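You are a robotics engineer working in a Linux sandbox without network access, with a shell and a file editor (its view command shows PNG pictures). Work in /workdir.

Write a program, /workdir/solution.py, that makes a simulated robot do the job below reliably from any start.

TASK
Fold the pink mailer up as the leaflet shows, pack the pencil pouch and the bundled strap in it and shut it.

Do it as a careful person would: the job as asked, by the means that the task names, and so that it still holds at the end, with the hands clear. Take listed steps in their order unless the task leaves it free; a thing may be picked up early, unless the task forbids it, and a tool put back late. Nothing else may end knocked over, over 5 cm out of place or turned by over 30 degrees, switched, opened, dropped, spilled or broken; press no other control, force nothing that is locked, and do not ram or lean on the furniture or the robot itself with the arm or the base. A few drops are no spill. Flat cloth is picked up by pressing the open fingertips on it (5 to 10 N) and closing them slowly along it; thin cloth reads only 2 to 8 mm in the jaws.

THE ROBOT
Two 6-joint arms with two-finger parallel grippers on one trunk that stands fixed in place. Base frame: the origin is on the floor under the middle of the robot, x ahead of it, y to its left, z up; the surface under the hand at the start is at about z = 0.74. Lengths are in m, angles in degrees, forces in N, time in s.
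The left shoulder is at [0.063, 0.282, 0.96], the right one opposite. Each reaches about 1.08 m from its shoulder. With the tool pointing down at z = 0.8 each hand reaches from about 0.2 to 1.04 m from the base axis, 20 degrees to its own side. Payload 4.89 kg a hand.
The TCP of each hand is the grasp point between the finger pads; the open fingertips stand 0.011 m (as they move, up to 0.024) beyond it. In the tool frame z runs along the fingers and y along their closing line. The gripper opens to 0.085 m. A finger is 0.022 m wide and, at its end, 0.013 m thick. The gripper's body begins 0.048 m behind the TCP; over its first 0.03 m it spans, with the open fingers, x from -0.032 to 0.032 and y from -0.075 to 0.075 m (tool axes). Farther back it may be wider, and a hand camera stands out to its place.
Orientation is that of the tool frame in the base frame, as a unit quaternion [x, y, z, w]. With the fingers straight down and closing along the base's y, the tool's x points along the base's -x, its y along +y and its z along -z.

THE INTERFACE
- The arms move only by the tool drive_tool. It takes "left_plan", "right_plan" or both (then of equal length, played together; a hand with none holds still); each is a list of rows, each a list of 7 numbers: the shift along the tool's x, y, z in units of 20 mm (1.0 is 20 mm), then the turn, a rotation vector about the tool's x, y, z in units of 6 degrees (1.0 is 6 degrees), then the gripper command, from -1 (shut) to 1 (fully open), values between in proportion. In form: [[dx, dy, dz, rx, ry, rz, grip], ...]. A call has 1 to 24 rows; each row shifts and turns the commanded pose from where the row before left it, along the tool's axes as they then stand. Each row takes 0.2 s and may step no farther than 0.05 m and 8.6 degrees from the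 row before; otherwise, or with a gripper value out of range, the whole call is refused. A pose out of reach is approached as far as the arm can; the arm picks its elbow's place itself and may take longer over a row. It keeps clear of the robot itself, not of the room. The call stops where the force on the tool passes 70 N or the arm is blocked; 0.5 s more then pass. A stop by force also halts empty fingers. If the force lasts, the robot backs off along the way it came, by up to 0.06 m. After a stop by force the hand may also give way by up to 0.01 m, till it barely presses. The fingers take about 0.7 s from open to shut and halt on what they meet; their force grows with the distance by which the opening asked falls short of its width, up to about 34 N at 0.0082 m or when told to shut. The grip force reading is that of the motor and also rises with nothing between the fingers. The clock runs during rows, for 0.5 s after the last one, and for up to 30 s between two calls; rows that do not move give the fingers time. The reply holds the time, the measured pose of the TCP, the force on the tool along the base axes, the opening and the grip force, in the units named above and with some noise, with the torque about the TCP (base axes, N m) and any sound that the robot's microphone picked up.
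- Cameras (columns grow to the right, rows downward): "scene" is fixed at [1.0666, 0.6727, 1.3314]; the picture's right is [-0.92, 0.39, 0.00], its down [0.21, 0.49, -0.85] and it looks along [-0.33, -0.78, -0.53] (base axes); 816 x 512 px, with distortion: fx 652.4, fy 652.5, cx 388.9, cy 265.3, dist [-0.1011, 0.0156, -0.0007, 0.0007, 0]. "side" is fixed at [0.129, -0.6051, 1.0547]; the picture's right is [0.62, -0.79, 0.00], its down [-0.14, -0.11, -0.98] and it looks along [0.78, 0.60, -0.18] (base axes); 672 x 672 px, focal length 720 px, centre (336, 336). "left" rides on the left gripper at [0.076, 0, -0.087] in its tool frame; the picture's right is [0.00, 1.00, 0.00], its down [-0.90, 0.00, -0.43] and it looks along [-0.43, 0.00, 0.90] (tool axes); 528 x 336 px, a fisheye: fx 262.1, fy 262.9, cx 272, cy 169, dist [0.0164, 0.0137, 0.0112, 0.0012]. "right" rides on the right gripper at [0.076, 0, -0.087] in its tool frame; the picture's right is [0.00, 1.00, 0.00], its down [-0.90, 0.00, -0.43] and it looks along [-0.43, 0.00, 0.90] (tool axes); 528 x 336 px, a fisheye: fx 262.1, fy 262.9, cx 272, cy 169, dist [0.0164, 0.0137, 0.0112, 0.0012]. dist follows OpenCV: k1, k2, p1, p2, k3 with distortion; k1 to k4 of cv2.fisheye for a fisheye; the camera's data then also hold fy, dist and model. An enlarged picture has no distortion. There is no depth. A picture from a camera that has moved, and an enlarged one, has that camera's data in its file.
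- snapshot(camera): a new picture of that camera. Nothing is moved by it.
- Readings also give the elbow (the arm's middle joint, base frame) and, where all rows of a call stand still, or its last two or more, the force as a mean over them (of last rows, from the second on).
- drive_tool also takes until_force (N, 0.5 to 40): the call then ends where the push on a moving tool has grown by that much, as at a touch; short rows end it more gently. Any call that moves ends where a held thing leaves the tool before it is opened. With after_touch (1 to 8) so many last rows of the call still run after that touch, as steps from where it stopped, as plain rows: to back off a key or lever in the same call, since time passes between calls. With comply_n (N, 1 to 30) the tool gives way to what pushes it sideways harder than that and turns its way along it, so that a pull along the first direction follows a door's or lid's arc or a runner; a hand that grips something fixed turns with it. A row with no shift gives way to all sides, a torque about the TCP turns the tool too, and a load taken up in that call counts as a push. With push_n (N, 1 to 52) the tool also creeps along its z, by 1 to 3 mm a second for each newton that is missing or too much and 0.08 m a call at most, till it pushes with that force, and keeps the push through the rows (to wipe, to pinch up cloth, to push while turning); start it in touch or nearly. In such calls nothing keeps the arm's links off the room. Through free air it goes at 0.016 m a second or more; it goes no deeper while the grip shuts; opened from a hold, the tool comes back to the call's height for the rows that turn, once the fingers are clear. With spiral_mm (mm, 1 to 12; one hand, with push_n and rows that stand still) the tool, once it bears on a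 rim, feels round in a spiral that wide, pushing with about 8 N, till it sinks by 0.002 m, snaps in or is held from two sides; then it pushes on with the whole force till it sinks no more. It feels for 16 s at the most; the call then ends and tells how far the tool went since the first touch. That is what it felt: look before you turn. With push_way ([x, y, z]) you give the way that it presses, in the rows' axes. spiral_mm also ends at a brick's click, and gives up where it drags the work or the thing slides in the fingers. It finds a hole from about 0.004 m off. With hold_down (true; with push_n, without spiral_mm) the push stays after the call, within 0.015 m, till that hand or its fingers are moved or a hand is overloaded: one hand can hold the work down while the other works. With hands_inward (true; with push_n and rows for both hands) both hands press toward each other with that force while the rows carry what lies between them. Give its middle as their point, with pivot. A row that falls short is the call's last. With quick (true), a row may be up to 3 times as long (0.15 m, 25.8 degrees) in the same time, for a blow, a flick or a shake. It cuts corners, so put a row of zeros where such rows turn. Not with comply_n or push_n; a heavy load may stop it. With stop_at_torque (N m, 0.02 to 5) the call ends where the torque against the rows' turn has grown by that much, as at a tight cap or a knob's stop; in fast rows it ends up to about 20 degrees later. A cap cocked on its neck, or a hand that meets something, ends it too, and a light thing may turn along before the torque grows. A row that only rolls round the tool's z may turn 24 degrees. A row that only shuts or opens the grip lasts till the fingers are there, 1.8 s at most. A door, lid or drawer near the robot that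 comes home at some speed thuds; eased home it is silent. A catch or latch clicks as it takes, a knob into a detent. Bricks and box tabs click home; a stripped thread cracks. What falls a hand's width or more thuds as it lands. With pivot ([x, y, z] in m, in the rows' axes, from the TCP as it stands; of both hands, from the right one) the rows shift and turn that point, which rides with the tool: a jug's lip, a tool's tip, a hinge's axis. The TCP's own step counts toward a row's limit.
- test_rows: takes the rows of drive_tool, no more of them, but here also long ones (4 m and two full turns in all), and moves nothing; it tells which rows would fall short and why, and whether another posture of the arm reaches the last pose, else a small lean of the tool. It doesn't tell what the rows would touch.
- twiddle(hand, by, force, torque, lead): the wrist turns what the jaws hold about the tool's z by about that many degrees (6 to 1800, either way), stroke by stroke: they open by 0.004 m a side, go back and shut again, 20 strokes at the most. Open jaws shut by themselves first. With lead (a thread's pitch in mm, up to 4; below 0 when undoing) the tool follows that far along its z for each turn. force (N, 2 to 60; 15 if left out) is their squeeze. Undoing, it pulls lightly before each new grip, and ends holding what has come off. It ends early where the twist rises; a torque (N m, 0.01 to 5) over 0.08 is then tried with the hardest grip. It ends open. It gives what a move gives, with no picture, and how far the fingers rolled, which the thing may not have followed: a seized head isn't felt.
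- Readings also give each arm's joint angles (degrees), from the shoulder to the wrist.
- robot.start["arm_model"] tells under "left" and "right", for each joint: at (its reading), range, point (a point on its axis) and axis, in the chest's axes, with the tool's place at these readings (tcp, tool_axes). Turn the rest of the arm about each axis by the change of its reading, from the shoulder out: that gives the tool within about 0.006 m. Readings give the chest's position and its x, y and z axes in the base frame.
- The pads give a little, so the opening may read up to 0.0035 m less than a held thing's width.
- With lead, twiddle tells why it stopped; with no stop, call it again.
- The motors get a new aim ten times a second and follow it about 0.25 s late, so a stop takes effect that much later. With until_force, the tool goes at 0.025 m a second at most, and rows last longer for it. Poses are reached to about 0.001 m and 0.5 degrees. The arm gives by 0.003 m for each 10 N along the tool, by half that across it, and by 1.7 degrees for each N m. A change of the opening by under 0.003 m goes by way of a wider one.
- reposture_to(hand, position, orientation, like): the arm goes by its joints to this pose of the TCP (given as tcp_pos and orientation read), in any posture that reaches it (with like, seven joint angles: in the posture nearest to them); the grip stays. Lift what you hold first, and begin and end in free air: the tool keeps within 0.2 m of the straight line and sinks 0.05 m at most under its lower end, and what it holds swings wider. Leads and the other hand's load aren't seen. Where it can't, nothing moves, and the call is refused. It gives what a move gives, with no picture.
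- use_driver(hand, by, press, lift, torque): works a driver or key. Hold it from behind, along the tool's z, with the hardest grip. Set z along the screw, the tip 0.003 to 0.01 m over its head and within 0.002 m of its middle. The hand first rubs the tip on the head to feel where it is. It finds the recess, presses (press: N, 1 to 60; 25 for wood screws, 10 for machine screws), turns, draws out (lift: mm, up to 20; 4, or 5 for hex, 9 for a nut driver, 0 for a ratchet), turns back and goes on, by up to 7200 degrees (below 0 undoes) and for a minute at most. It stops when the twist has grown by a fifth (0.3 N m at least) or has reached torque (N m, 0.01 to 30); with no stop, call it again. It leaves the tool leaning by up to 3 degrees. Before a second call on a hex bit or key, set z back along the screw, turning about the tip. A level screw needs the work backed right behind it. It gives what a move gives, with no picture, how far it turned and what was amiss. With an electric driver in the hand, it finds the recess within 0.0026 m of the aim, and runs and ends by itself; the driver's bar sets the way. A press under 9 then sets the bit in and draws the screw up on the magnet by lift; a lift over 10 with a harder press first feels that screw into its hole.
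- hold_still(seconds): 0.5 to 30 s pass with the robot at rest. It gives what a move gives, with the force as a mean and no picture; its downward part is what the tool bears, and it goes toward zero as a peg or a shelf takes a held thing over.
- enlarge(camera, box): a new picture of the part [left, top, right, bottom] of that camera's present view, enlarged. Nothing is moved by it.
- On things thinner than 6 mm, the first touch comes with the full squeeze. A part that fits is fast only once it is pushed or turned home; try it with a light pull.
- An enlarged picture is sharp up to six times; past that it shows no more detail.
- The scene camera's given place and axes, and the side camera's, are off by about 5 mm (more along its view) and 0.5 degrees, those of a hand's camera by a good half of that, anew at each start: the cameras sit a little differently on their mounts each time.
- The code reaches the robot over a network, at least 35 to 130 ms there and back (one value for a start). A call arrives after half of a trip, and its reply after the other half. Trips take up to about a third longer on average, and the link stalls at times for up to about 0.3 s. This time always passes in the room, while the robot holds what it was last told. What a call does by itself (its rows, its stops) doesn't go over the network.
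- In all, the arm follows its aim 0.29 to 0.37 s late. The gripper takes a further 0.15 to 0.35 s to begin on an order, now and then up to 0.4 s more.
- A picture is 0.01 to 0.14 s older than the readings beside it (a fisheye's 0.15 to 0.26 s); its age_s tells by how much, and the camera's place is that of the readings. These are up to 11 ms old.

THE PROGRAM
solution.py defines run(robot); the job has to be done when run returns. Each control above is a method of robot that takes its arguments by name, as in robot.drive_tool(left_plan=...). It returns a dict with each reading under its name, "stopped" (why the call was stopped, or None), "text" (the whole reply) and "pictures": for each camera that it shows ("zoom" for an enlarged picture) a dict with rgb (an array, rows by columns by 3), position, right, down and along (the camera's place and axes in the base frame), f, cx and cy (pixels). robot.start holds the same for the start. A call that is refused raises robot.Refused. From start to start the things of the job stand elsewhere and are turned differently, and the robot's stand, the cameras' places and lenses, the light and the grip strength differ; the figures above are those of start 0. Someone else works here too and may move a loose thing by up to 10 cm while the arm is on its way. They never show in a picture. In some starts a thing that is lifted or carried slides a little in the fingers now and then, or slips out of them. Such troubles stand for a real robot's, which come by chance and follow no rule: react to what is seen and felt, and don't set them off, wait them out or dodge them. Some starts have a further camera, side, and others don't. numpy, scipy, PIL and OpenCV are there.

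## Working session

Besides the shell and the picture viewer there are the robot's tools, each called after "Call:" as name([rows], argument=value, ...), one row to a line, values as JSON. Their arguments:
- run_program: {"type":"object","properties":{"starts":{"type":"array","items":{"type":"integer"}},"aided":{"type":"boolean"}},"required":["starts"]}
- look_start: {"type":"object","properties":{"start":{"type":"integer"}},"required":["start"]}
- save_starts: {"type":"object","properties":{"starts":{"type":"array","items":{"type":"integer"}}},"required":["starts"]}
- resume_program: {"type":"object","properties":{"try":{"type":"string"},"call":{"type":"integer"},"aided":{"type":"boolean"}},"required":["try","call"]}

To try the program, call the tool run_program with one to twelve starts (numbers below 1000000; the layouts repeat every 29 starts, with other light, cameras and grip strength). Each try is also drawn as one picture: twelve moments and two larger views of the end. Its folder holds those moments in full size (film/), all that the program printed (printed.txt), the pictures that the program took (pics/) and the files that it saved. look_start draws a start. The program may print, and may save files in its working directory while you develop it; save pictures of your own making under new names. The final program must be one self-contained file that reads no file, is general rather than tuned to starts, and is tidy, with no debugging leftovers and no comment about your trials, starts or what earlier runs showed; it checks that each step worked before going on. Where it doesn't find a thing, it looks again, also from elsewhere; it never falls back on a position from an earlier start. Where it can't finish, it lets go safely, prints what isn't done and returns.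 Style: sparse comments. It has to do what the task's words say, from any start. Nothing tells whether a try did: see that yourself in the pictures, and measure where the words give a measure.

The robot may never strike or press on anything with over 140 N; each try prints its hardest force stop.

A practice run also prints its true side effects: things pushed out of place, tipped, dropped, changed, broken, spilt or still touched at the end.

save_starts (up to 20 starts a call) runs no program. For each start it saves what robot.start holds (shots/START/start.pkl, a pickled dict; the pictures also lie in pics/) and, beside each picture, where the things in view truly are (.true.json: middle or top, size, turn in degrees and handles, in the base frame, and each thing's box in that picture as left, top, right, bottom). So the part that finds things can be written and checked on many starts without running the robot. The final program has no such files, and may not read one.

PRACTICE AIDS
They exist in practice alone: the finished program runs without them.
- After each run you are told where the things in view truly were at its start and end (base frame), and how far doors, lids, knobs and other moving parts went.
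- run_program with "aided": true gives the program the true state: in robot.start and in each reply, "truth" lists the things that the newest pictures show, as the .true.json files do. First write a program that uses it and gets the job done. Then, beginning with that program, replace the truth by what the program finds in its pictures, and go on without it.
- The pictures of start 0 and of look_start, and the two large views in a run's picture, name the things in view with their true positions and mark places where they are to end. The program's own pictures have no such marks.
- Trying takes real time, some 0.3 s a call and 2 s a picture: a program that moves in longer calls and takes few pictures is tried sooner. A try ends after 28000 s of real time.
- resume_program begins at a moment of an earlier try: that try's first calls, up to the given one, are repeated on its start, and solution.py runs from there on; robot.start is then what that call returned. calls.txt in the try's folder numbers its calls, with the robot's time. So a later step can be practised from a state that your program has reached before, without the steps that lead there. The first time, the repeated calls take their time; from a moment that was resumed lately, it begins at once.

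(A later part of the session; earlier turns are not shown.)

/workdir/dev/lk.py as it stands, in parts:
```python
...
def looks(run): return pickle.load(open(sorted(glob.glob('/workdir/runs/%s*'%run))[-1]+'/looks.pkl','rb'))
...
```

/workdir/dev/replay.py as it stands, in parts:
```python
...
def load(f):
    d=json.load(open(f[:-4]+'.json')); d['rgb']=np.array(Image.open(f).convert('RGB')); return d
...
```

```bash
cd /workdir; grep -n "STEP 1[012]" runs/090_start1016/log.txt; awk '/STEP 8/,/#357/' runs/090_start1016/log.txt | grep -v "^TEXT" | sed -E 's/ (lfe|lbe|rfe|rbe|lo|ro|lt|rt|li|ri)=[0-9]+(\([0-9]+\))?//g' | cut -c1-170 | tail -95
```

```text
220:STEP 10 folding the tuck flap and one wing #265 t548
239:STEP 11 folding the other wing #285 t594
255:STEP 12 shutting the lid #302 t634
  #461 1452/mend_wings:1407/pin_side:1403 r [97. -1. 69.] w0.0 F [0. 0. 0.] box -0.3 -0.3 y0.9 t0 | f=86 b=84 t=68 lw=100 rw=82  
  #462 1452/mend_wings:1407/pin_side:1403 r [95. -0. 60.] w0.0 F [1. 1. 0.] box -0.3 -0.3 y0.9 t0 | f=86 b=84 t=68 lw=100 rw=82  stopped in row 6 (right hand): the force 
  #463 1452/mend_wings:1407/pin_side:1403 r [94. -0. 59.] w0.0 F [ 1. -4. 17.] box -0.3 -0.3 y0.9 t0 | f=86 b=84 t=68 lw=100 rw=82  
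  #464 shut:1452/mend_wings:1411 r [ 95.  -2. 131.] w0.0 F [-0.  0. -0.] box -0.3 -0.3 y0.9 t0 | f=86 b=84 t=68 lw=100 rw=82  
  #466 shut:1452/mend_wings:1412 l [-220.  -31.  170.] w0.0 F [-1. -1.  0.] box -0.3 -0.3 y0.5 t0 | lw=100 rw=82  
SEE #469 L44 shut:1452/mend_wings:1412 True [0.9, 0.9] box -0.3 -0.5 y0.4 t0 | lw=100(97) rw=82(79)
  #470 wings:1413/hold_and_fold_wing:1374 r [ 88. -56.  95.] w28.2 F [ 0.  0. -0.] box -0.3 -0.5 y0.8 t0 | f=86 b=84 t=68 lw=100 rw=82  
  #471 wings:1413/hold_and_fold_wing:1374 r [89. -9. 42.] w28.2 F [-0. -0.  1.] box -0.3 -0.5 y0.8 t0 | f=86 b=84 t=68 rw=82  
  #472 wings:1413/hold_and_fold_wing:1375 r [89. -9. 41.] w9.6 F [0. 0. 0.] box 0.7 -0.6 y0.8 t0 | f=86 b=84 t=68 rw=82  
  #473 wings:1413/hold_and_fold_wing:1375 r [87. -7. 43.] w9.6 F [ 0. -0. -1.] box -1.0 1.6 y-0.2 t1 | f=86 b=84 t=68 rw=82  
  #474 wings:1413/hold_and_fold_wing:1378 l [-221.  -30.  199.] w0.0 F [0. 0. 1.] box 5.1 11.5 y-9.0 t1 | f=86 b=84 t=68 rw=82  
  #475 wings:1413/hold_and_fold_wing:1379 r [86. -6. 43.] w9.6 F [ 0.  1. -1.] box -1.8 2.1 y0.0 t0 | f=86 b=84 t=68 rw=82  
  #476 wings:1413/hold_and_fold_wing:1380 l [-219.  -29.  170.] w0.0 F [-1. -1. -0.] box -1.8 2.1 y0.0 t0 | f=86 b=84 t=68 rw=82  
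SEE #478 L45 wings:1413/hold_and_fold_wing:1380 True [0.96] box -0.8 -0.2 y0.2 t0 | f=86 b=84 t=68(50) rw=82(79)
  #479 wings:1413/hold_and_fold_wing:1382 r [88. -8. 43.] w9.6 F [-1. -0. -1.] box -0.8 -0.2 y0.2 t1 | f=86 b=84 t=68 rw=82  
  #480 wings:1413/hold_and_fold_wing:1383 l [-221.  -30.  170.] w0.0 F [0. 0. 1.] box 0.2 -0.5 y0.2 t1 | f=86 b=84 t=68 rw=82  
  #481 1384/fold_wing:1630/fold_wing:1348 l [-170.  100.  139.] w0.0 F [-0. -1.  0.] box 0.4 0.5 y0.2 t1 | f=86 b=84 t=68 lw=100 rw=82  
  #482 1384/fold_wing:1630/fold_wing:1348 l [-117.   95.  108.] w0.0 F [0. 0. 0.] box 0.2 -0.5 y0.5 t1 | f=86 b=84 lw=100 rw=82  
  #483 1384/fold_wing:1630/fold_wing:1349 l [-43.  58. 106.] w0.0 F [-1. -3.  1.] box 1.0 2.4 y-0.8 t1 | f=86 l=-9 t=68 lw=172 rw=82  
  #484 1384/fold_wing:1630/fold_wing:1350 l [-146.   38.  136.] w0.0 F [0. 0. 1.] box -0.5 0.8 y0.2 t1 | f=86 b=84 lw=102 rw=82  
  #485 wings:1413/hold_and_fold_wing:1385 r [88. -8. 43.] w9.6 F [ 0.  1. -0.] box 0.4 0.5 y0.2 t0 | f=86 b=84 lw=102 rw=82  
  #486 wings:1413/hold_and_fold_wing:1386 r [88. -8. 43.] w28.5 F [ 0.  0. -0.] box -0.5 0.8 y0.2 t0 | f=86 b=84 lw=101 rw=82  
  #487 wings:1413/hold_and_fold_wing:1386 r [ 88. -68. 109.] w28.5 F [-0.  0.  0.] box -0.5 0.8 y0.2 t0 | f=86 lw=101 rw=82  
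  #488 wings:1413/hold_and_fold_wing:1387 l [-219.  -28.  172.] w0.0 F [ 0. -0. -0.] box -0.5 0.8 y0.2 t0 | lw=101 rw=82  
SEE #491 L46 wings:1413/hold_and_fold_wing:1387 True [0.88, 0.88] box -1.0 -0.3 y0.5 t0 | lw=101 rw=82(79)
  #492 wings:1414/hold_and_fold_wing:1374 l [-87. -56.  95.] w28.5 F [ 1. -0. -0.] box -1.0 -0.3 y0.5 t0 | f=86 b=84 t=68 lw=101 rw=82  
  #493 wings:1414/hold_and_fold_wing:1374 l [-88. -30.  70.] w28.5 F [ 1. -1.  1.] box -2.0 -0.0 y0.5 t0 | f=86 b=84 t=68 lw=101  stopped in row 2 (left hand): the force 
TROUBLE #493 the left hand has met something ['shut:1452', 'mend_wings:1414', 'hold_and_fold_wing:1374', 'approach:705'] box -2.0 -0.0 y0.5 t0 | f=86 b=84 t=68 lw=101
  #498  r [220. -31. 171.] w24.8 F [ 0.  0. -0.] box -2.0 -0.0 y0.5 t0 | f=86 b=84 t=68 lw=101  
  #499  r [265. -30. 211.] w24.8 F [-0.  1. -0.] box -2.0 -0.0 y0.5 t0 | f=86 b=84 t=68 lw=101  
  #500  r [266. -31. 248.] w24.8 F [-1.  0.  0.] box -2.0 -0.0 y0.5 t0 | f=86 b=84 t=68 lw=101  
  #501  l [-88. -32.  72.] w53.1 F [ 0. -0.  0.] box -2.0 -0.0 y0.5 t0 | f=86 b=84 t=68 lw=101  
  #502  l [-88. -72. 115.] w53.1 F [ 0.  1. -1.] box -2.0 -0.0 y0.5 t0 | f=86 b=84 t=68 lw=101  
  #503  l [-88. -71. 250.] w53.7 F [ 0. -1. -0.] box -2.0 -0.0 y0.5 t0 | f=86 b=84 t=68 lw=101 rw=82  
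  #504 recover:1466 l [-220.  -32.  250.] w0.1 F [-0.  0. -0.] box -2.0 -0.0 y0.2 t0 | t=68 lw=101 rw=82  
  #505 recover:1468 l [-220.  -31.  170.] w0.1 F [ 0.  0. -1.] box -2.0 -0.0 y0.2 t0 | lw=101 rw=82  
SEE #508 L47 recover:1468 True [0.85, 0.85] box -1.1 -0.2 y0.4 t0 | lw=101 rw=82(79)
  #510 1452/mend_wings:1407/pin_side:1403 r [96.  1. 67.] w0.2 F [-0. -1.  0.] box -1.1 -0.2 y0.8 t0 | f=86 b=84 t=68 lw=101 rw=82  
  #511 1452/mend_wings:1407/pin_side:1403 r [97. -1. 59.] w0.2 F [ 0. -1.  0.] box -1.1 -0.2 y0.8 t0 | f=86 b=84 t=68 lw=101 rw=82  stopped in row 5 (right hand): the for
  #512 1452/mend_wings:1407/pin_side:1403 r [97. -0. 58.] w0.2 F [ 1. -4. 17.] box -1.1 -0.2 y0.8 t0 | f=86 b=84 t=68 lw=101 rw=82  
  #513 shut:1452/mend_wings:1411 r [ 95.   1. 129.] w0.2 F [-0.  1. -0.] box -1.1 -0.2 y0.8 t0 | f=86 b=84 t=68 lw=101 rw=82  
  #515 shut:1452/mend_wings:1412 l [-221.  -30.  171.] w0.1 F [ 0. -0. -1.] box -1.1 -0.2 y0.4 t0 | lw=101 rw=82  
SEE #518 L48 shut:1452/mend_wings:1412 True [0.88, 0.88] box -1.2 -0.1 y0.4 t0 | lw=101 rw=82(79)
  #519 wings:1413/hold_and_fold_wing:1374 r [ 88. -54.  95.] w28.1 F [-1.  0. -0.] box -1.2 -0.1 y0.8 t0 | f=86 b=84 t=68 lw=101 rw=82  
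  #520 wings:1413/hold_and_fold_wing:1374 r [88. -8. 46.] w28.1 F [-0.  0.  0.] box -1.2 -0.1 y0.8 t0 | f=86 b=84 t=68 rw=82  
  #521 wings:1413/hold_and_fold_wing:1375 r [87. -7. 45.] w9.5 F [ 0. -0.  0.] box -0.2 -0.3 y0.8 t0 | f=86 b=84 t=68 rw=82  
  #522 wings:1413/hold_and_fold_wing:1375 r [87. -7. 45.] w9.5 F [2. 3. 7.] box -0.2 -0.3 y0.8 t0 | f=86 b=84 t=68 rw=82  
  #523 wings:1413/hold_and_fold_wing:1382 r [88. -8. 45.] w9.5 F [1. 3. 8.] box -0.2 -0.3 y-0.2 t1 | f=86 b=84 t=68 rw=82  
  #524 wings:1413/hold_and_fold_wing:1383 l [-220.  -30.  170.] w0.1 F [ 0. -0.  0.] box -0.2 -0.3 y-0.2 t1 | f=86 b=84 t=68 rw=82  
  #525 1384/fold_wing:1630/fold_wing:1348 l [-171.  101.  137.] w0.1 F [0. 0. 0.] box -0.2 -0.3 y-0.2 t1 | f=86 b=84 t=68 lw=101 rw=82  
  #526 1384/fold_wing:1630/fold_wing:1348 l [-116.   95.  110.] w0.1 F [ 1. -0.  0.] box -0.2 -0.3 y-0.2 t1 | f=86 b=84 lw=101 rw=82  
  #527 1384/fold_wing:1630/fold_wing:1349 l [-43.  57. 107.] w0.1 F [-1. -2.  2.] box -1.0 0.9 y-0.2 t1 | f=86 l=-11 t=68 lw=172 rw=82  
  #528 1384/fold_wing:1630/fold_wing:1350 l [-143.   39.  137.] w0.1 F [-0. -0. -0.] box -0.2 -0.3 y-0.2 t1 | f=86 b=84 lw=102 rw=82  
  #529 wings:1413/hold_and_fold_wing:1385 r [87. -8. 45.] w9.5 F [ 0. -1.  5.] box -1.2 -0.1 y-0.2 t0 | f=86 b=84 lw=102 rw=82  
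  #530 wings:1413/hold_and_fold_wing:1386 r [87. -9. 45.] w27.6 F [-0.  0.  0.] box -1.2 -0.1 y-0.2 t0 | f=86 b=84 lw=102 rw=82  
  #531 wings:1413/hold_and_fold_wing:1386 r [ 87. -69. 109.] w27.6 F [-1.  0.  0.] box -1.2 -0.1 y-0.2 t0 | f=86 lw=102 rw=82  
  #532 wings:1413/hold_and_fold_wing:1387 l [-222.  -30.  170.] w0.1 F [0. 0. 0.] box -1.2 -0.1 y-0.2 t0 | lw=102 rw=82  
SEE #535 L49 wings:1413/hold_and_fold_wing:1387 True [0.88, 0.87] box -1.4 -0.3 y0.5 t0 | lw=102(99) rw=82(79)
  #536 wings:1414/hold_and_fold_wing:1374 l [-85. -54.  97.] w28.0 F [ 1.  0. -0.] box -1.4 -0.3 y0.4 t0 | f=86 b=84 t=68 lw=102 rw=82  
  #537 wings:1414/hold_and_fold_wing:1374 l [-87. -28.  68.] w28.6 F [-0. -0.  0.] box -2.1 1.0 y0.4 t0 | f=86 b=84 t=68 lw=102  stopped in row 2 (left hand): the force o
TROUBLE #537 the left hand has met something ['shut:1452', 'mend_wings:1414', 'hold_and_fold_wing:1374', 'approach:705'] box -2.1 1.0 y0.4 t0 | f=86 b=84 t=68 lw=102
  #542  r [220. -28. 169.] w24.6 F [-0. -0. -0.] box -2.1 1.0 y0.4 t0 | f=86 b=84 t=68 lw=102  
  #543  r [264. -28. 208.] w24.6 F [-0. -0.  0.] box -2.1 1.0 y0.4 t0 | f=86 b=84 t=68 lw=102  
  #544  r [267. -28. 250.] w24.6 F [-0.  0.  1.] box -2.1 1.0 y0.4 t0 | f=86 b=84 t=68 lw=102  
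  #545  l [-87. -31.  71.] w54.1 F [-0.  0.  0.] box -2.1 1.0 y0.4 t0 | f=86 b=84 t=68 lw=102  
  #546  l [-87. -72. 113.] w54.6 F [-1.  0. -0.] box -2.1 1.0 y0.4 t0 | f=86 b=84 t=68 lw=102  
  #547  l [-88. -71. 252.] w54.6 F [-0.  0. -0.] box -2.1 1.0 y0.4 t0 | f=86 b=84 t=68 lw=102 rw=82  
  #548 recover:1466 l [-220.  -30.  249.] w0.0 F [-0.  1. -0.] box -2.1 1.0 y0.2 t0 | t=68 lw=102 rw=82  
  #549 recover:1468 l [-219.  -29.  170.] w0.0 F [-1.  0.  1.] box -2.1 1.0 y0.2 t0 | lw=102 rw=82  
SEE #552 L50 recover:1468 True [0.83, 0.84] box -1.3 0.3 y0.5 t0 | lw=102(99) rw=82(79)
  #554 1452/mend_wings:1407/pin_side:1403 r [96. -0. 66.] w0.1 F [-0. -1.  0.] box -1.3 0.3 y0.8 t0 | f=86 b=84 t=68 lw=102 rw=82  
  #555 1452/mend_wings:1407/pin_side:1403 r [96.  0. 59.] w0.1 F [-0. -1.  1.] box -1.3 0.3 y0.8 t0 | f=86 b=84 t=68 lw=102 rw=82  stopped in row 5 (right hand): the forc
  #556 1452/mend_wings:1407/pin_side:1403 r [96.  1. 58.] w0.1 F [ 1. -4. 17.] box -1.3 0.3 y0.8 t0 | f=86 b=84 t=68 lw=102 rw=82  
  #557 shut:1452/mend_wings:1411 r [ 97.   1. 130.] w0.1 F [ 1. -0.  1.] box -1.3 0.3 y0.8 t0 | f=86 b=84 t=68 lw=102 rw=82  
  #559 shut:1452/mend_wings:1412 l [-220.  -30.  170.] w0.0 F [ 1.  0. -0.] box -1.3 0.3 y0.5 t0 | lw=102 rw=82  
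SEE #562 L51 shut:1452/mend_wings:1412 True [0.89, 0.88] box -0.7 0.1 y0.4 t0 | lw=102(99) rw=82(79)
  #563 wings:1413/hold_and_fold_wing:1374 r [ 88. -55.  96.] w28.0 F [0. 1. 0.] box -0.7 0.1 y0.7 t0 | f=86 b=84 t=68 lw=102 rw=82  
  #564 wings:1413/hold_and_fold_wing:1374 r [88. -8. 42.] w28.0 F [ 0. -1.  0.] box -0.7 0.1 y0.7 t0 | f=86 b=84 t=68 rw=82  
  #565 wings:1413/hold_and_fold_wing:1375 r [88. -8. 42.] w9.6 F [ 0. -0. -0.] box 0.3 -0.1 y0.7 t0 | f=86 b=84 t=68 rw=82  
  #566 wings:1413/hold_and_fold_wing:1375 r [87. -8. 43.] w9.6 F [ 0.  0. -0.] box 0.3 -0.1 y-0.3 t0 | f=86 b=84 t=68 rw=82  
  #567 wings:1413/hold_and_fold_wing:1382 r [88. -7. 42.] w9.6 F [ 0.  0. -0.] box -0.5 1.1 y-0.3 t1 | f=86 b=84 t=68 rw=82  
  #568 wings:1413/hold_and_fold_wing:1383 l [-220.  -29.  170.] w0.0 F [ 0. -1.  0.] box -0.5 1.1 y-0.3 t1 | f=86 b=84 t=68 rw=81  
  #569 1384/fold_wing:1630/fold_wing:1348 l [-170.  100.  139.] w0.0 F [ 0. -0. -0.] box -0.7 0.1 y-0.3 t1 | f=86 b=84 t=68 lw=102 rw=81  
  #570 1384/fold_wing:1630/fold_wing:1348 l [-116.   95.  109.] w0.0 F [-0.  0.  1.] box -0.7 0.1 y-0.3 t1 | f=86 b=84 lw=102 rw=81  
  #571 1384/fold_wing:1630/fold_wing:1349 l [-43.  57. 106.] w0.0 F [-1. -3.  0.] box -0.2 2.1 y-1.3 t1 | f=86 l=-8 t=68 lw=172 rw=81  
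  #572 1384/fold_wing:1630/fold_wing:1350 l [-143.   38.  137.] w0.0 F [ 0. -1.  0.] box -0.5 1.1 y-0.3 t1 | f=86 b=84 lw=103 rw=81  
  #573 wings:1413/hold_and_fold_wing:1385 r [88. -8. 43.] w9.6 F [-1. -0. -0.] box 0.3 -0.1 y-0.3 t0 | f=86 b=84 lw=103 rw=81  
  #574 wings:1413/hold_and_fold_wing:1386 r [87. -9. 44.] w28.3 F [ 0. -0. -0.] box -0.7 0.1 y-0.3 t0 | f=86 b=84 lw=103 rw=81  
  #575 wings:1413/hold_and_fold_wing:1386 r [ 87. -70. 110.] w28.3 F [ 1. -0.  0.] box -0.7 0.1 y-0.3 t0 | f=86 lw=103 rw=81  
  #576 wings:1413/hold_and_fold_wing:1387 l [-221.  -28.  171.] w0.0 F [ 1.  0. -1.] box -0.7 0.1 y-0.3 t0 | lw=103 rw=81  
SEE #579 L52 wings:1413/hold_and_fold_wing:1387 True [0.88, 0.88] box -1.3 0.2 y0.3 t0 | lw=103(96) rw=81(79)
  #580 wings:1414/hold_and_fold_wing:1374 l [-86. -56.  95.] w28.1 F [-1. -0.  1.] box -1.3 0.2 y0.3 t0 | f=86 b=84 t=68 lw=103 rw=81  
  #581 wings:1414/hold_and_fold_wing:1374 l [-86. -27.  66.] w28.1 F [-0. -1. -0.] box -1.0 1.2 y0.3 t0 | f=86 b=84 t=68 lw=103  stopped in row 2 (left hand): the force o
FAILED Trouble('the left hand has met something')
END real 2113
```

```bash
cd /workdir; ls runs/090_start1016/*.png runs/090_start1001/*.png; python - <<'E'
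import pickle,numpy as np
L=pickle.load(open('/workdir/runs/090_start1016/looks.pkl','rb'))
for i,l in enumerate(L):
    T=l['truth']
    if l['n']>200 and l['n']<420: print(i,l['n'],l['where'],[(k[:4],T[k]['centre'],T[k].get('tilt')) for k in ('pencil pouch','bundled strap','pink mailer') if k in T])
E
```

```text
runs/090_start1001/film.png
runs/090_start1001/x_251.png
runs/090_start1001/x_361.png
runs/090_start1016/film.png
runs/090_start1016/x_315.png
runs/090_start1016/x_360.png
runs/090_start1016/x_404.png
runs/090_start1016/x_448.png
runs/090_start1016/x_497.png
runs/090_start1016/x_541.png
22 211 second_side:1189/check_side:1166 [('penc', [0.57, 0.246, 0.749], 0), ('bund', [0.868, -0.076, 0.748], 0), ('pink', [0.522, -0.031, 0.741], 0)]
23 216 1302/pick:1268/spot:1573/spot:1251 [('penc', [0.57, 0.246, 0.749], 0), ('bund', [0.868, -0.076, 0.748], 0), ('pink', [0.522, -0.031, 0.741], 0)]
24 224 pack:1302/pick:1283 [('penc', [0.442, 0.21, 0.841], 0), ('bund', [0.868, -0.076, 0.748], 0), ('pink', [0.522, -0.031, 0.741], 0)]
25 232 pack:1317/packed:1289 [('penc', [0.502, 0.026, 0.791], 41), ('bund', [0.868, -0.076, 0.748], 0), ('pink', [0.522, -0.03, 0.741], 0)]
26 238 pack:1317/packed:1291 [('penc', [0.502, 0.026, 0.791], 41), ('bund', [0.868, -0.076, 0.748], 0), ('pink', [0.522, -0.03, 0.741], 0)]
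27 243 1302/pick:1268/spot:1573/spot:1251 [('penc', [0.502, 0.026, 0.791], 41), ('bund', [0.868, -0.076, 0.748], 0), ('pink', [0.522, -0.03, 0.741], 0)]
28 251 pack:1302/pick:1283 [('penc', [0.502, 0.026, 0.791], 41), ('bund', [0.541, -0.234, 0.838], 0), ('pink', [0.522, -0.03, 0.741], 0)]
29 259 pack:1317/packed:1289 [('penc', [0.501, 0.031, 0.791], 41), ('bund', [0.516, -0.034, 0.774], 26), ('pink', [0.521, -0.025, 0.741], 0)]
30 265 pack:1317/packed:1291 [('penc', [0.501, 0.031, 0.791], 41), ('bund', [0.516, -0.034, 0.774], 26), ('pink', [0.521, -0.025, 0.741], 0)]
31 272 first_flaps:1359 [('penc', [0.502, 0.032, 0.791], 41), ('bund', [0.516, -0.034, 0.774], 26), ('pink', [0.521, -0.024, 0.742], 0)]
32 285 first_flaps:1363 [('penc', [0.502, 0.033, 0.791], 41), ('bund', [0.516, -0.034, 0.774], 25), ('pink', [0.521, -0.023, 0.741], 0)]
33 302 hold_and_fold_wing:1387 [('penc', [0.5, 0.029, 0.79], 40), ('bund', [0.516, -0.039, 0.773], 24), ('pink', [0.522, -0.023, 0.741], 0)]
34 327 recover:1468 [('penc', [0.492, 0.021, 0.788], 37), ('bund', [0.513, -0.046, 0.772], 23), ('pink', [0.521, -0.022, 0.741], 0)]
35 337 shut:1452/mend_wings:1412 [('penc', [0.492, 0.022, 0.788], 37), ('bund', [0.513, -0.046, 0.772], 23), ('pink', [0.521, -0.022, 0.741], 0)]
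36 354 wings:1413/hold_and_fold_wing:1387 [('penc', [0.494, 0.02, 0.787], 37), ('bund', [0.514, -0.049, 0.772], 22), ('pink', [0.522, -0.024, 0.741], 0)]
37 371 recover:1468 [('penc', [0.504, 0.018, 0.785], 33), ('bund', [0.518, -0.052, 0.771], 22), ('pink', [0.521, -0.023, 0.741], 0)]
38 381 shut:1452/mend_wings:1412 [('penc', [0.504, 0.018, 0.785], 33), ('bund', [0.519, -0.052, 0.771], 22), ('pink', [0.521, -0.023, 0.741], 0)]
39 398 wings:1413/hold_and_fold_wing:1387 [('penc', [0.502, 0.017, 0.785], 33), ('bund', [0.516, -0.053, 0.771], 22), ('pink', [0.52, -0.024, 0.741], 0)]
40 415 recover:1468 [('penc', [0.508, 0.016, 0.784], 33), ('bund', [0.518, -0.052, 0.772], 23), ('pink', [0.521, -0.022, 0.741], 0)]
```

```bash
cd /workdir; awk '/STEP 8/,/STEP 10/' runs/090_start1016/log.txt | grep -v "^TEXT" | sed -E 's/ (lfe|lbe|rfe|rbe|lo|ro|lt|rt|li|ri|f|b)=[0-9]+(\([0-9]+\))?//g' | cut -c1-150 | head -42; sed -n '/^class Item/,$p' src/3_vision.py; python - <<'E'
import pickle,numpy as np
from PIL import Image
L=pickle.load(open('/workdir/runs/090_start1016/looks.pkl','rb'))
M=Image.new('RGB',(3*528,2*336))
ims=[d['rgb'] for i in (23,24,25,26,29) for d in L[i]['data']]
for i,im in enumerate(ims): M.paste(Image.fromarray(im),(i%3*528,i//3*336))
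M.save('/workdir/tmp/m.png')
E
```

```text
STEP 8 packing the pouch #211 t442
  #213 pack:1302/pick:1267/fetch:1246 l [-239.  149.  129.] w0.0 F [-1. -0. -1.] box -0.9 -0.2 y0.0 t0 |  
  #214 pack:1302/pick:1267/fetch:1247 l [-262.  109.  103.] w85.0 F [-1.  1. -0.] box -0.9 -0.2 y0.0 t0 |  
ITEM L23 pencil pouch err [0.3 0.9] 0 at [-260.6  107.5    9. ]
  #217 pack:1302/pick:1275 l [-261.  108.   39.] w74.3 F [-0. -1. -0.] box -0.9 -0.2 y0.0 t0 |  
  #218 pack:1302/pick:1276 l [-258.  109.    9.] w74.3 F [-1. -0.  1.] box -0.9 -0.2 y0.0 t0 |  
  #219 pack:1302/pick:1278 l [-258.  109.    3.] w50.3 F [-0.  0.  1.] box -0.9 -0.2 y0.0 t0 |  
  #220 pack:1302/pick:1278 l [-259.  107.    3.] w50.3 F [1. 0. 0.] box -0.9 -0.2 y0.0 t0 |  
  #222 pack:1302/pick:1279 l [-199.  -26.   95.] w50.1 F [-0.  0. -1.] box -0.9 -0.2 y0.0 t0 |  
  #225 pack:1311 l [-15. -18.  96.] w50.1 F [ 0. -0. -0.] box -0.9 -0.2 y0.3 t0 |  
  #226 pack:1313 l [-16.  -6.  42.] w50.1 F [-0. -1.  8.] box -0.9 -0.2 y0.0 t0 |  
  #227 pack:1314 l [-16.  -6.  31.] w50.1 F [-1. -0. 10.] box -0.9 -0.2 y0.0 t0 |  
  #228 pack:1315 l [-16.  -6.  32.] w56.8 F [ 0. -0. -0.] box -1.9 0.0 y-0.0 t0 |  
  #229 pack:1316 l [-18. -16.  99.] w56.8 F [ 0. -1. -0.] box -1.9 0.0 y0.3 t0 |  
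  #230 pack:1317/packed:1288 l [ -0. -30. 114.] w85.0 F [-1.  0.  0.] box -1.9 0.0 y-0.0 t0 |  
  #233 pack:1317/packed:1290 l [-200.  -30.  116.] w85.0 F [ 0.  1. -1.] box -1.9 0.0 y-0.0 t0 |  
  #235 pack:1317/packed:1291 l [-219.  -31.  170.] w0.0 F [-0. -0. -0.] box -1.9 0.0 y-0.0 t0 |  
SEE #238 L26 pack:1317/packed:1291 True [0.86] box -1.0 0.1 y0.2 t0 |
STEP 9 packing the strap #238 t497
  #240 pack:1302/pick:1267/fetch:1246 r [240. 150. 131.] w0.1 F [ 1. -0. -0.] box -1.0 0.1 y0.5 t0 |  
  #241 pack:1302/pick:1267/fetch:1247 r [119. 325. 105.] w85.0 F [-1. -1.  0.] box -1.0 0.1 y0.5 t0 |  
ITEM L27 bundled strap err [2.3 1.6] 0 at [118.6 328.    8. ]
  #244 pack:1302/pick:1275 r [117. 325.  36.] w60.1 F [ 0. -1. -1.] box -1.0 0.1 y0.5 t0 |  
  #245 pack:1302/pick:1276 r [118. 325.   9.] w60.1 F [-0. -0. -1.] box -1.0 0.1 y0.5 t0 |  
  #246 pack:1302/pick:1278 r [117. 325.   5.] w36.0 F [-0. -0.  0.] box -1.0 0.1 y0.5 t0 |  
  #247 pack:1302/pick:1278 r [117. 325.   5.] w36.0 F [ 1. -0.  5.] box -1.0 0.1 y0.5 t0 |  
  #249 pack:1302/pick:1279 r [201. -26.  94.] w36.0 F [-1. -0. -1.] box -1.0 0.1 y0.2 t0 |  
  #252 pack:1311 r [ -3. -14.  93.] w36.0 F [ 0.  1. -1.] box -1.0 0.1 y0.5 t0 |  
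  #253 pack:1313 r [ 1. -7. 45.] w36.0 F [ 5.  2. 11.] box -6.1 0.2 y-0.4 t0 |  
  #254 pack:1314 r [-1. -7. 34.] w36.0 F [ 4.  2. 10.] box -6.1 0.2 y-0.7 t0 |  
  #255 pack:1315 r [-0. -7. 34.] w42.8 F [0. 0. 0.] box -6.1 0.2 y-0.7 t0 |  
  #256 pack:1316 r [ -3. -19. 100.] w42.8 F [-0.  0.  1.] box -6.1 0.2 y-0.5 t0 |  
  #257 pack:1317/packed:1288 r [  0. -29. 114.] w85.0 F [-0. -0.  1.] box -6.1 0.2 y-0.5 t0 |  
  #260 pack:1317/packed:1290 r [200. -32. 115.] w85.0 F [0. 2. 1.] box -6.1 0.2 y-0.7 t0 |  
  #262 pack:1317/packed:1291 l [-220.  -30.  169.] w0.0 F [ 1.  0. -0.] box -6.1 0.2 y-0.7 t0 |  
SEE #265 L30 pack:1317/packed:1291 True [0.84] box -0.5 0.1 y0.4 t0 |
STEP 10 folding the tuck flap and one wing #265 t548
class Item:
    """A thing to pack, known by its colour and that of a mark on its top."""

    def __init__(self, name, size, body, mark, mark_size):
        self.name, (self.length, self.width, self.height) = name, size
        self.body, self.mark, self.mark_size = body, mark, vec(*mark_size)
        self.frame = None

    def footprint(self):
        return self.frame.out(grid(np.linspace(-.5, .5, 12) * self.length, np.linspace(-.5, .5, 5) * self.width, [0]))

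    def pattern(self, columns, rows, ground):
        half = vec(self.length, self.width) / 2
        flat = grid(np.linspace(-1, 1, columns), np.linspace(-1, 1, rows)) * (half + 8)
        on, marked = (np.all(np.abs(flat) < size, 1, keepdims=True) for size in (half, self.mark_size / 2))
        heights = np.where(marked, self.height, self.height * .6)
        return np.c_[flat, heights], np.where(marked, self.mark, np.where(on, self.body, ground))

    def rating(self, columns, rows, ground, z):
        """Rates places by the item's pattern. The leaflet's drawings have like colours, but no mat round them."""
        def rate(picture, places):
            green = picture.read(picture.green, picture.project(placed(around, places, z))).mean(1) if ground is MAT else 1
            return picture.match(*pattern, places, z) * np.clip(green / .6, .75, 1)

        pattern, around = self.pattern(columns, rows, ground), grid(np.linspace(-1, 1, 9), np.linspace(-1, 1, 5), [0])
        around = around[np.abs(around).max(1) == 1] * (self.length / 2 + 18, self.width / 2 + 18, 0)
        return rate

    def find(self, pictures, middle, reach, least, z=BENCH, ground=MAT):
        """The frame under the item, or None if no place scores so well."""
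        place, _ = search(pictures, self.rating(8, 5, ground, z), (*middle[:2], 0), (reach, reach, 90), (10, 10, 15))
        place, score = search(pictures, self.rating(30, 15, ground, z), place, (9, 9, 9), (3, 3, 3))
        return Frame(*place, z) if score > least else None

    def slid(self, picture, frame):
        """How far the item lies from the frame along its length, going by its end toward the frame's X."""
        points, colours = self.pattern(60, 15, MAT)
        end, shifts = points[:, 0] > self.length / 2 - 20, np.arange(-35, 36)
        places = np.array([(*frame.out(shift * ACROSS)[:2], frame.yaw) for shift in shifts])
        return shifts[np.argmax(picture.match(points[end], colours[end], places, frame.o[2]))]


def find_bench(pictures, mailer):
    """The frame at the front left corner of the green mat under the mailer, or None."""
    xs, ys = np.arange(250, 1250, 4), np.arange(-700, 700, 4)
    cells = grid(xs, ys, [BENCH])
    green = np.zeros(len(cells), bool)
    for picture in pictures:
        green |= picture.read(picture.green & picture.lit, picture.project(cells))
    patches = ndimage.label(ndimage.binary_opening(green.reshape(len(xs), -1), iterations=2))[0].ravel()
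    beside = spatial.KDTree(mailer.frame.out(mailer.rim()[0])).query(cells)[0] < 12
    mat = cells[np.isin(patches, np.flatnonzero(np.bincount(patches[beside])[1:] > 15) + 1)]
    if len(mat) < 2000:
        return None
    frame = min((Frame(0, 0, mailer.frame.yaw + by) for by in range(-45, 45)),
                key=lambda frame: np.ptp(frame.into(mat)[:, :2], axis=0).prod())
    return Frame(*frame.out(frame.into(mat).min(0))[:2], frame.yaw)
```

View /workdir/tmp/m.png

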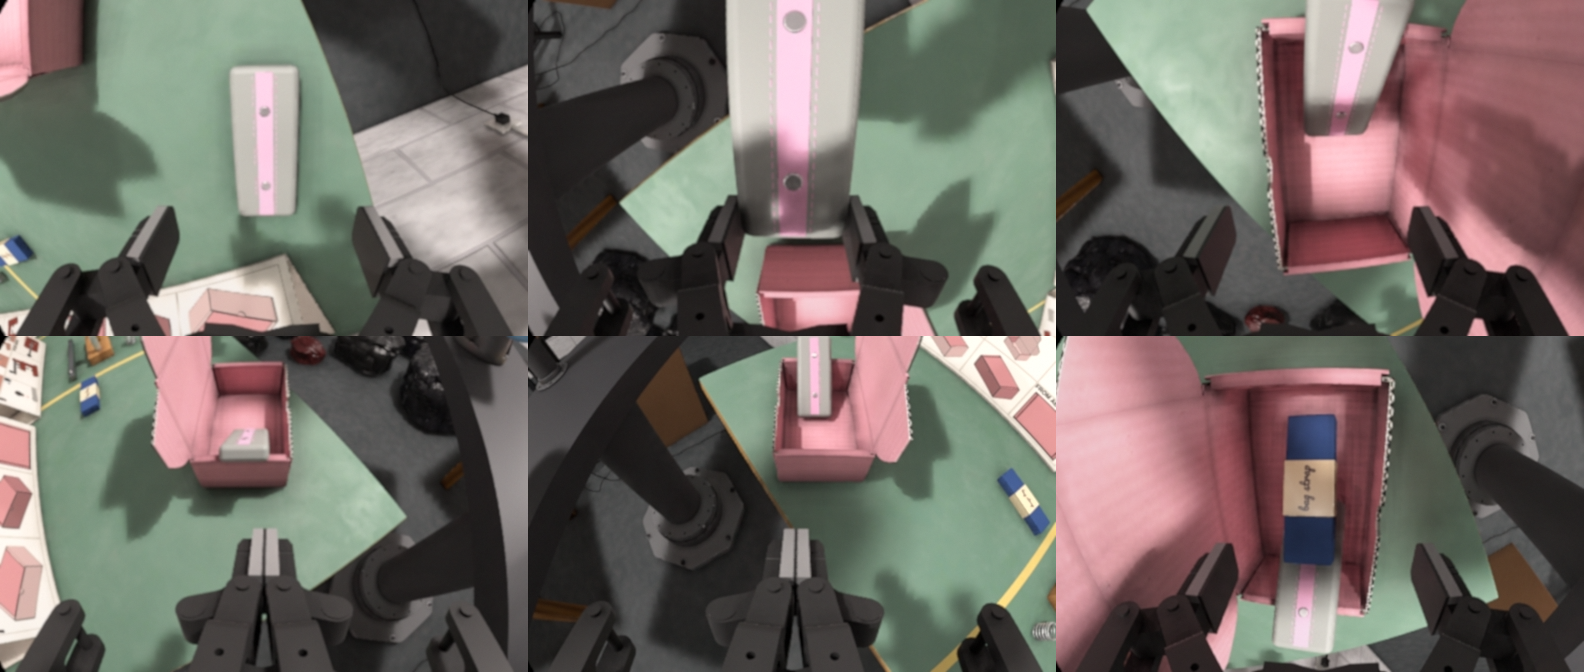

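```bash
cd /workdir; awk '/STEP 11/,/#361/' runs/090_start1001/log.txt | grep -v "^TEXT" | sed -E 's/ (lfe|lbe|rfe|rbe|lo|ro|lt|rt|li|ri)=[0-9]+(\([0-9]+\))?//g' | cut -c1-160 | head -45
```

```text
STEP 11 folding the other wing #327 t664
  #328 hold_and_fold_wing:1374 r [ 86. -57.  94.] w27.8 F [-1. -0.  0.] box -0.0 -1.2 y0.2 t0 | f=86 b=86 t=58 rw=90  
  #329 hold_and_fold_wing:1374 r [90. -6. 44.] w27.8 F [0. 1. 0.] box -0.0 -1.2 y0.2 t0 | f=86 b=86 t=58 rw=90  
  #330 hold_and_fold_wing:1375 r [90. -6. 43.] w9.6 F [-0. -0.  0.] box 2.0 -1.2 y0.2 t0 | f=86 b=86 t=58 rw=90  
  #331 hold_and_fold_wing:1375 r [86. -8. 44.] w9.6 F [0. 2. 3.] box -1.1 -3.1 y0.2 t0 | f=86 b=86 t=58 rw=90  
  #332 hold_and_fold_wing:1382 r [88. -8. 43.] w9.6 F [-0.  0.  3.] box -0.1 -3.2 y0.2 t0 | f=86 b=86 t=58 rw=90  
  #333 hold_and_fold_wing:1383 l [-221.  -30.  171.] w0.0 F [ 0.  1. -1.] box -0.1 -3.2 y0.2 t0 | f=86 b=86 t=58 rw=90  
INJECT -22.0
  #334 1384/fold_wing:1630/fold_wing:1348 l [-171.   91.  141.] w0.0 F [-1.  1.  0.] box -0.1 -3.2 y0.2 t1 | f=86 b=86 t=58 rw=90  
  #335 1384/fold_wing:1630/fold_wing:1348 l [-116.   91.  109.] w0.0 F [0. 0. 0.] box -0.1 -3.2 y0.2 t1 | f=86 b=86 rw=90  
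  #336 1384/fold_wing:1630/fold_wing:1349 l [-42.  33.  95.] w0.0 F [-2. -1. -1.] box 0.9 -2.2 y-0.5 t1 | l=-4 lw=162 rw=90  
  #337 1384/fold_wing:1630/fold_wing:1350 l [-145.   36.  135.] w0.0 F [0. 1. 0.] box -0.1 -3.2 y0.2 t1 | f=86 b=91 lw=84 rw=90  
  #338 hold_and_fold_wing:1385 r [86. -9. 43.] w9.6 F [ 1. -2.  6.] box -1.1 -4.1 y0.2 t0 | f=86 b=91 lw=84 rw=90  
  #339 hold_and_fold_wing:1386 r [ 75. -30.  43.] w9.6 F [-0.  1.  0.] box -12.2 -37.8 y8.2 t0 | f=86 b=91 lw=84 rw=90  
  #340 hold_and_fold_wing:1386 r [ 75. -31.  43.] w27.5 F [-0.  0.  0.] box -13.2 -37.8 y8.2 t0 | f=86 b=91 lw=84 rw=90  
  #341 hold_and_fold_wing:1386 r [ 81. -90. 110.] w27.5 F [-0.  0.  0.] box -13.2 -37.8 y8.2 t0 | f=86 t=57 lw=84 rw=90  
  #342 hold_and_fold_wing:1387 l [-219.  -30.  171.] w0.0 F [-0.  0.  0.] box -13.2 -37.8 y8.0 t0 | t=57 lw=84 rw=90  
SEE #345 L38 hold_and_fold_wing:1387 True [0.29, 0.64] box 0.4 -1.3 y0.2 t0 | t=57(60) lw=84(91) rw=90(98)
STEP 12 shutting the lid #345 t704
  #347 shut:1455 l [ -2. -23.  67.] w0.0 F [ 0. -1.  1.] box 57.3 5.3 y-6.7 t1 | f=86 b=91 l=-1 t=68 lw=84 rw=90  
  #348 shut:1455 l [ -1. -23.  57.] w0.0 F [-0. -1.  1.] box 57.5 12.4 y-9.7 t0 | f=86 b=91 l=-0 t=76 lw=84 rw=90  stopped in row 5 (left hand): the force on th
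  #349 shut:1455 l [ -1. -22.  56.] w0.0 F [-2. -1.  8.] box 57.5 12.4 y-9.7 t0 | f=86 b=91 l=-0 t=77 lw=84 rw=90  
  #350 shut:1456 l [ -0. -31.  43.] w0.0 F [ 0.  1. -0.] box 56.5 6.4 y-6.7 t0 | f=84 b=91 l=-3 t=61 lw=84 rw=90  
  #351 shut:1458 l [ -1. -31.  55.] w0.0 F [-0.  0. -0.] box 56.5 6.4 y-6.7 t0 | f=84 b=91 l=-1 t=54 lw=84 rw=90  
  #352 shut:1459 l [ -0. -29. 125.] w0.0 F [ 0.  0. -0.] box 56.5 6.4 y-6.7 t0 | f=84 b=91 l=-1 t=54 lw=84 rw=90  
  #354 shut:1460 l [-221.  -31.  172.] w0.0 F [1. 0. 1.] box 56.5 6.4 y-6.7 t0 | f=84 l=-1 t=54 lw=84 rw=90  
SEE #357 L39 shut:1460 True [0.09, 0.23, 0.64, 0.87] box 0.8 -0.6 y-0.3 t0 | f=84(87) t=54(60) lw=84(91) rw=90(98)
TROUBLE #357 the lid panel is folded by only 1 degrees ['shut:1462', 'require:1637', 'require:810'] box 0.8 -0.6 y-0.3 t0 | f=84 t=54 lw=84 rw=90
  #362  l [-271.  -69.  172.] w24.8 F [-0. -0. -0.] box 0.8 -0.6 y-0.3 t0 | f=84 t=54 lw=84 rw=90  
  #363  l [-314.  -75.  210.] w24.8 F [-1. -0.  0.] box 0.8 -0.6 y-0.3 t0 | f=84 b=91 t=54 rw=90  
  #364  l [-317.  -73.  249.] w24.8 F [ 0. -0. -0.] box 0.8 -0.6 y-0.3 t0 | f=84 b=91 t=54 rw=90  
  #365  r [166. -19. 169.] w24.8 F [ 0. -0.  0.] box 0.8 -0.6 y-0.3 t0 | f=84 b=91 t=54 rw=90  
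  #366  r [214. -15. 209.] w24.8 F [ 0. -0.  1.] box 0.8 -0.6 y-0.3 t0 | t=54 rw=90  
  #367  r [211. -13. 250.] w24.8 F [-1. -0. -0.] box 0.8 -0.6 y-0.3 t0 | t=54 lw=84 rw=90  
  #368 recover:1466 l [-221.  -29.  251.] w0.1 F [-1.  0. -0.] box 0.8 -0.6 y-0.5 t0 | t=54 lw=84 rw=90  
  #369 recover:1468 l [-220.  -29.  169.] w0.1 F [-1.  0.  0.] box 0.8 -0.6 y-0.5 t0 | lw=84 rw=90  
SEE #372 L40 recover:1468 True [0.9, 0.91] box 0.6 -0.9 y-0.5 t0 | lw=84(91) rw=90(98)
  #374 ut:1454/tuck_in:1434/pin_side:1403 r [95.  1. 68.] w0.1 F [-1. -0. -1.] box 0.6 -0.9 y-0.3 t0 | f=84 b=91 t=54 lw=84 rw=90  
  #375 ut:1454/tuck_in:1434/pin_side:1403 r [97. -0. 59.] w0.1 F [1. 1. 1.] box 0.6 -0.9 y-0.3 t0 | f=84 b=91 t=54 lw=84 rw=90  stopped in row 5 (right hand): t
  #376 ut:1454/tuck_in:1434/pin_side:1403 r [96.  0. 59.] w0.1 F [ 1. -3. 16.] box 0.6 -0.9 y-0.3 t0 | f=84 b=91 t=54 lw=84 rw=90  
  #378 shut:1454/tuck_in:1436 l [-22.  46. 232.] w32.5 F [-1.  0. -0.] box -0.4 -0.9 y-0.3 t0 | f=84 b=91 t=54 lw=84 rw=90  
  #379 shut:1454/tuck_in:1436 l [-22.  45. 202.] w32.5 F [-1. -0.  0.] box -0.3 0.1 y-0.3 t0 | f=84 b=91 t=54 lw=84 rw=90  
  #380 shut:1454/tuck_in:1437 l [-21.  42. 161.] w33.0 F [-0. -0.  6.] box -0.3 0.1 y-0.3 t0 | f=84 b=91 l=3 t=100 lw=84 rw=90  
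  #381 shut:1454/tuck_in:1438 l [-21.  -4. 132.] w33.0 F [-0. -1.  3.] box -0.3 0.1 y-0.3 t0 | f=84 b=91 l=30 t=109 lw=84 rw=90  
  #382 shut:1454/tuck_in:1439 l [-21. -20. 106.] w33.7 F [0. 1. 2.] box -0.3 0.1 y-0.3 t0 | f=84 l=47 t=114 lw=88 rw=90  
```

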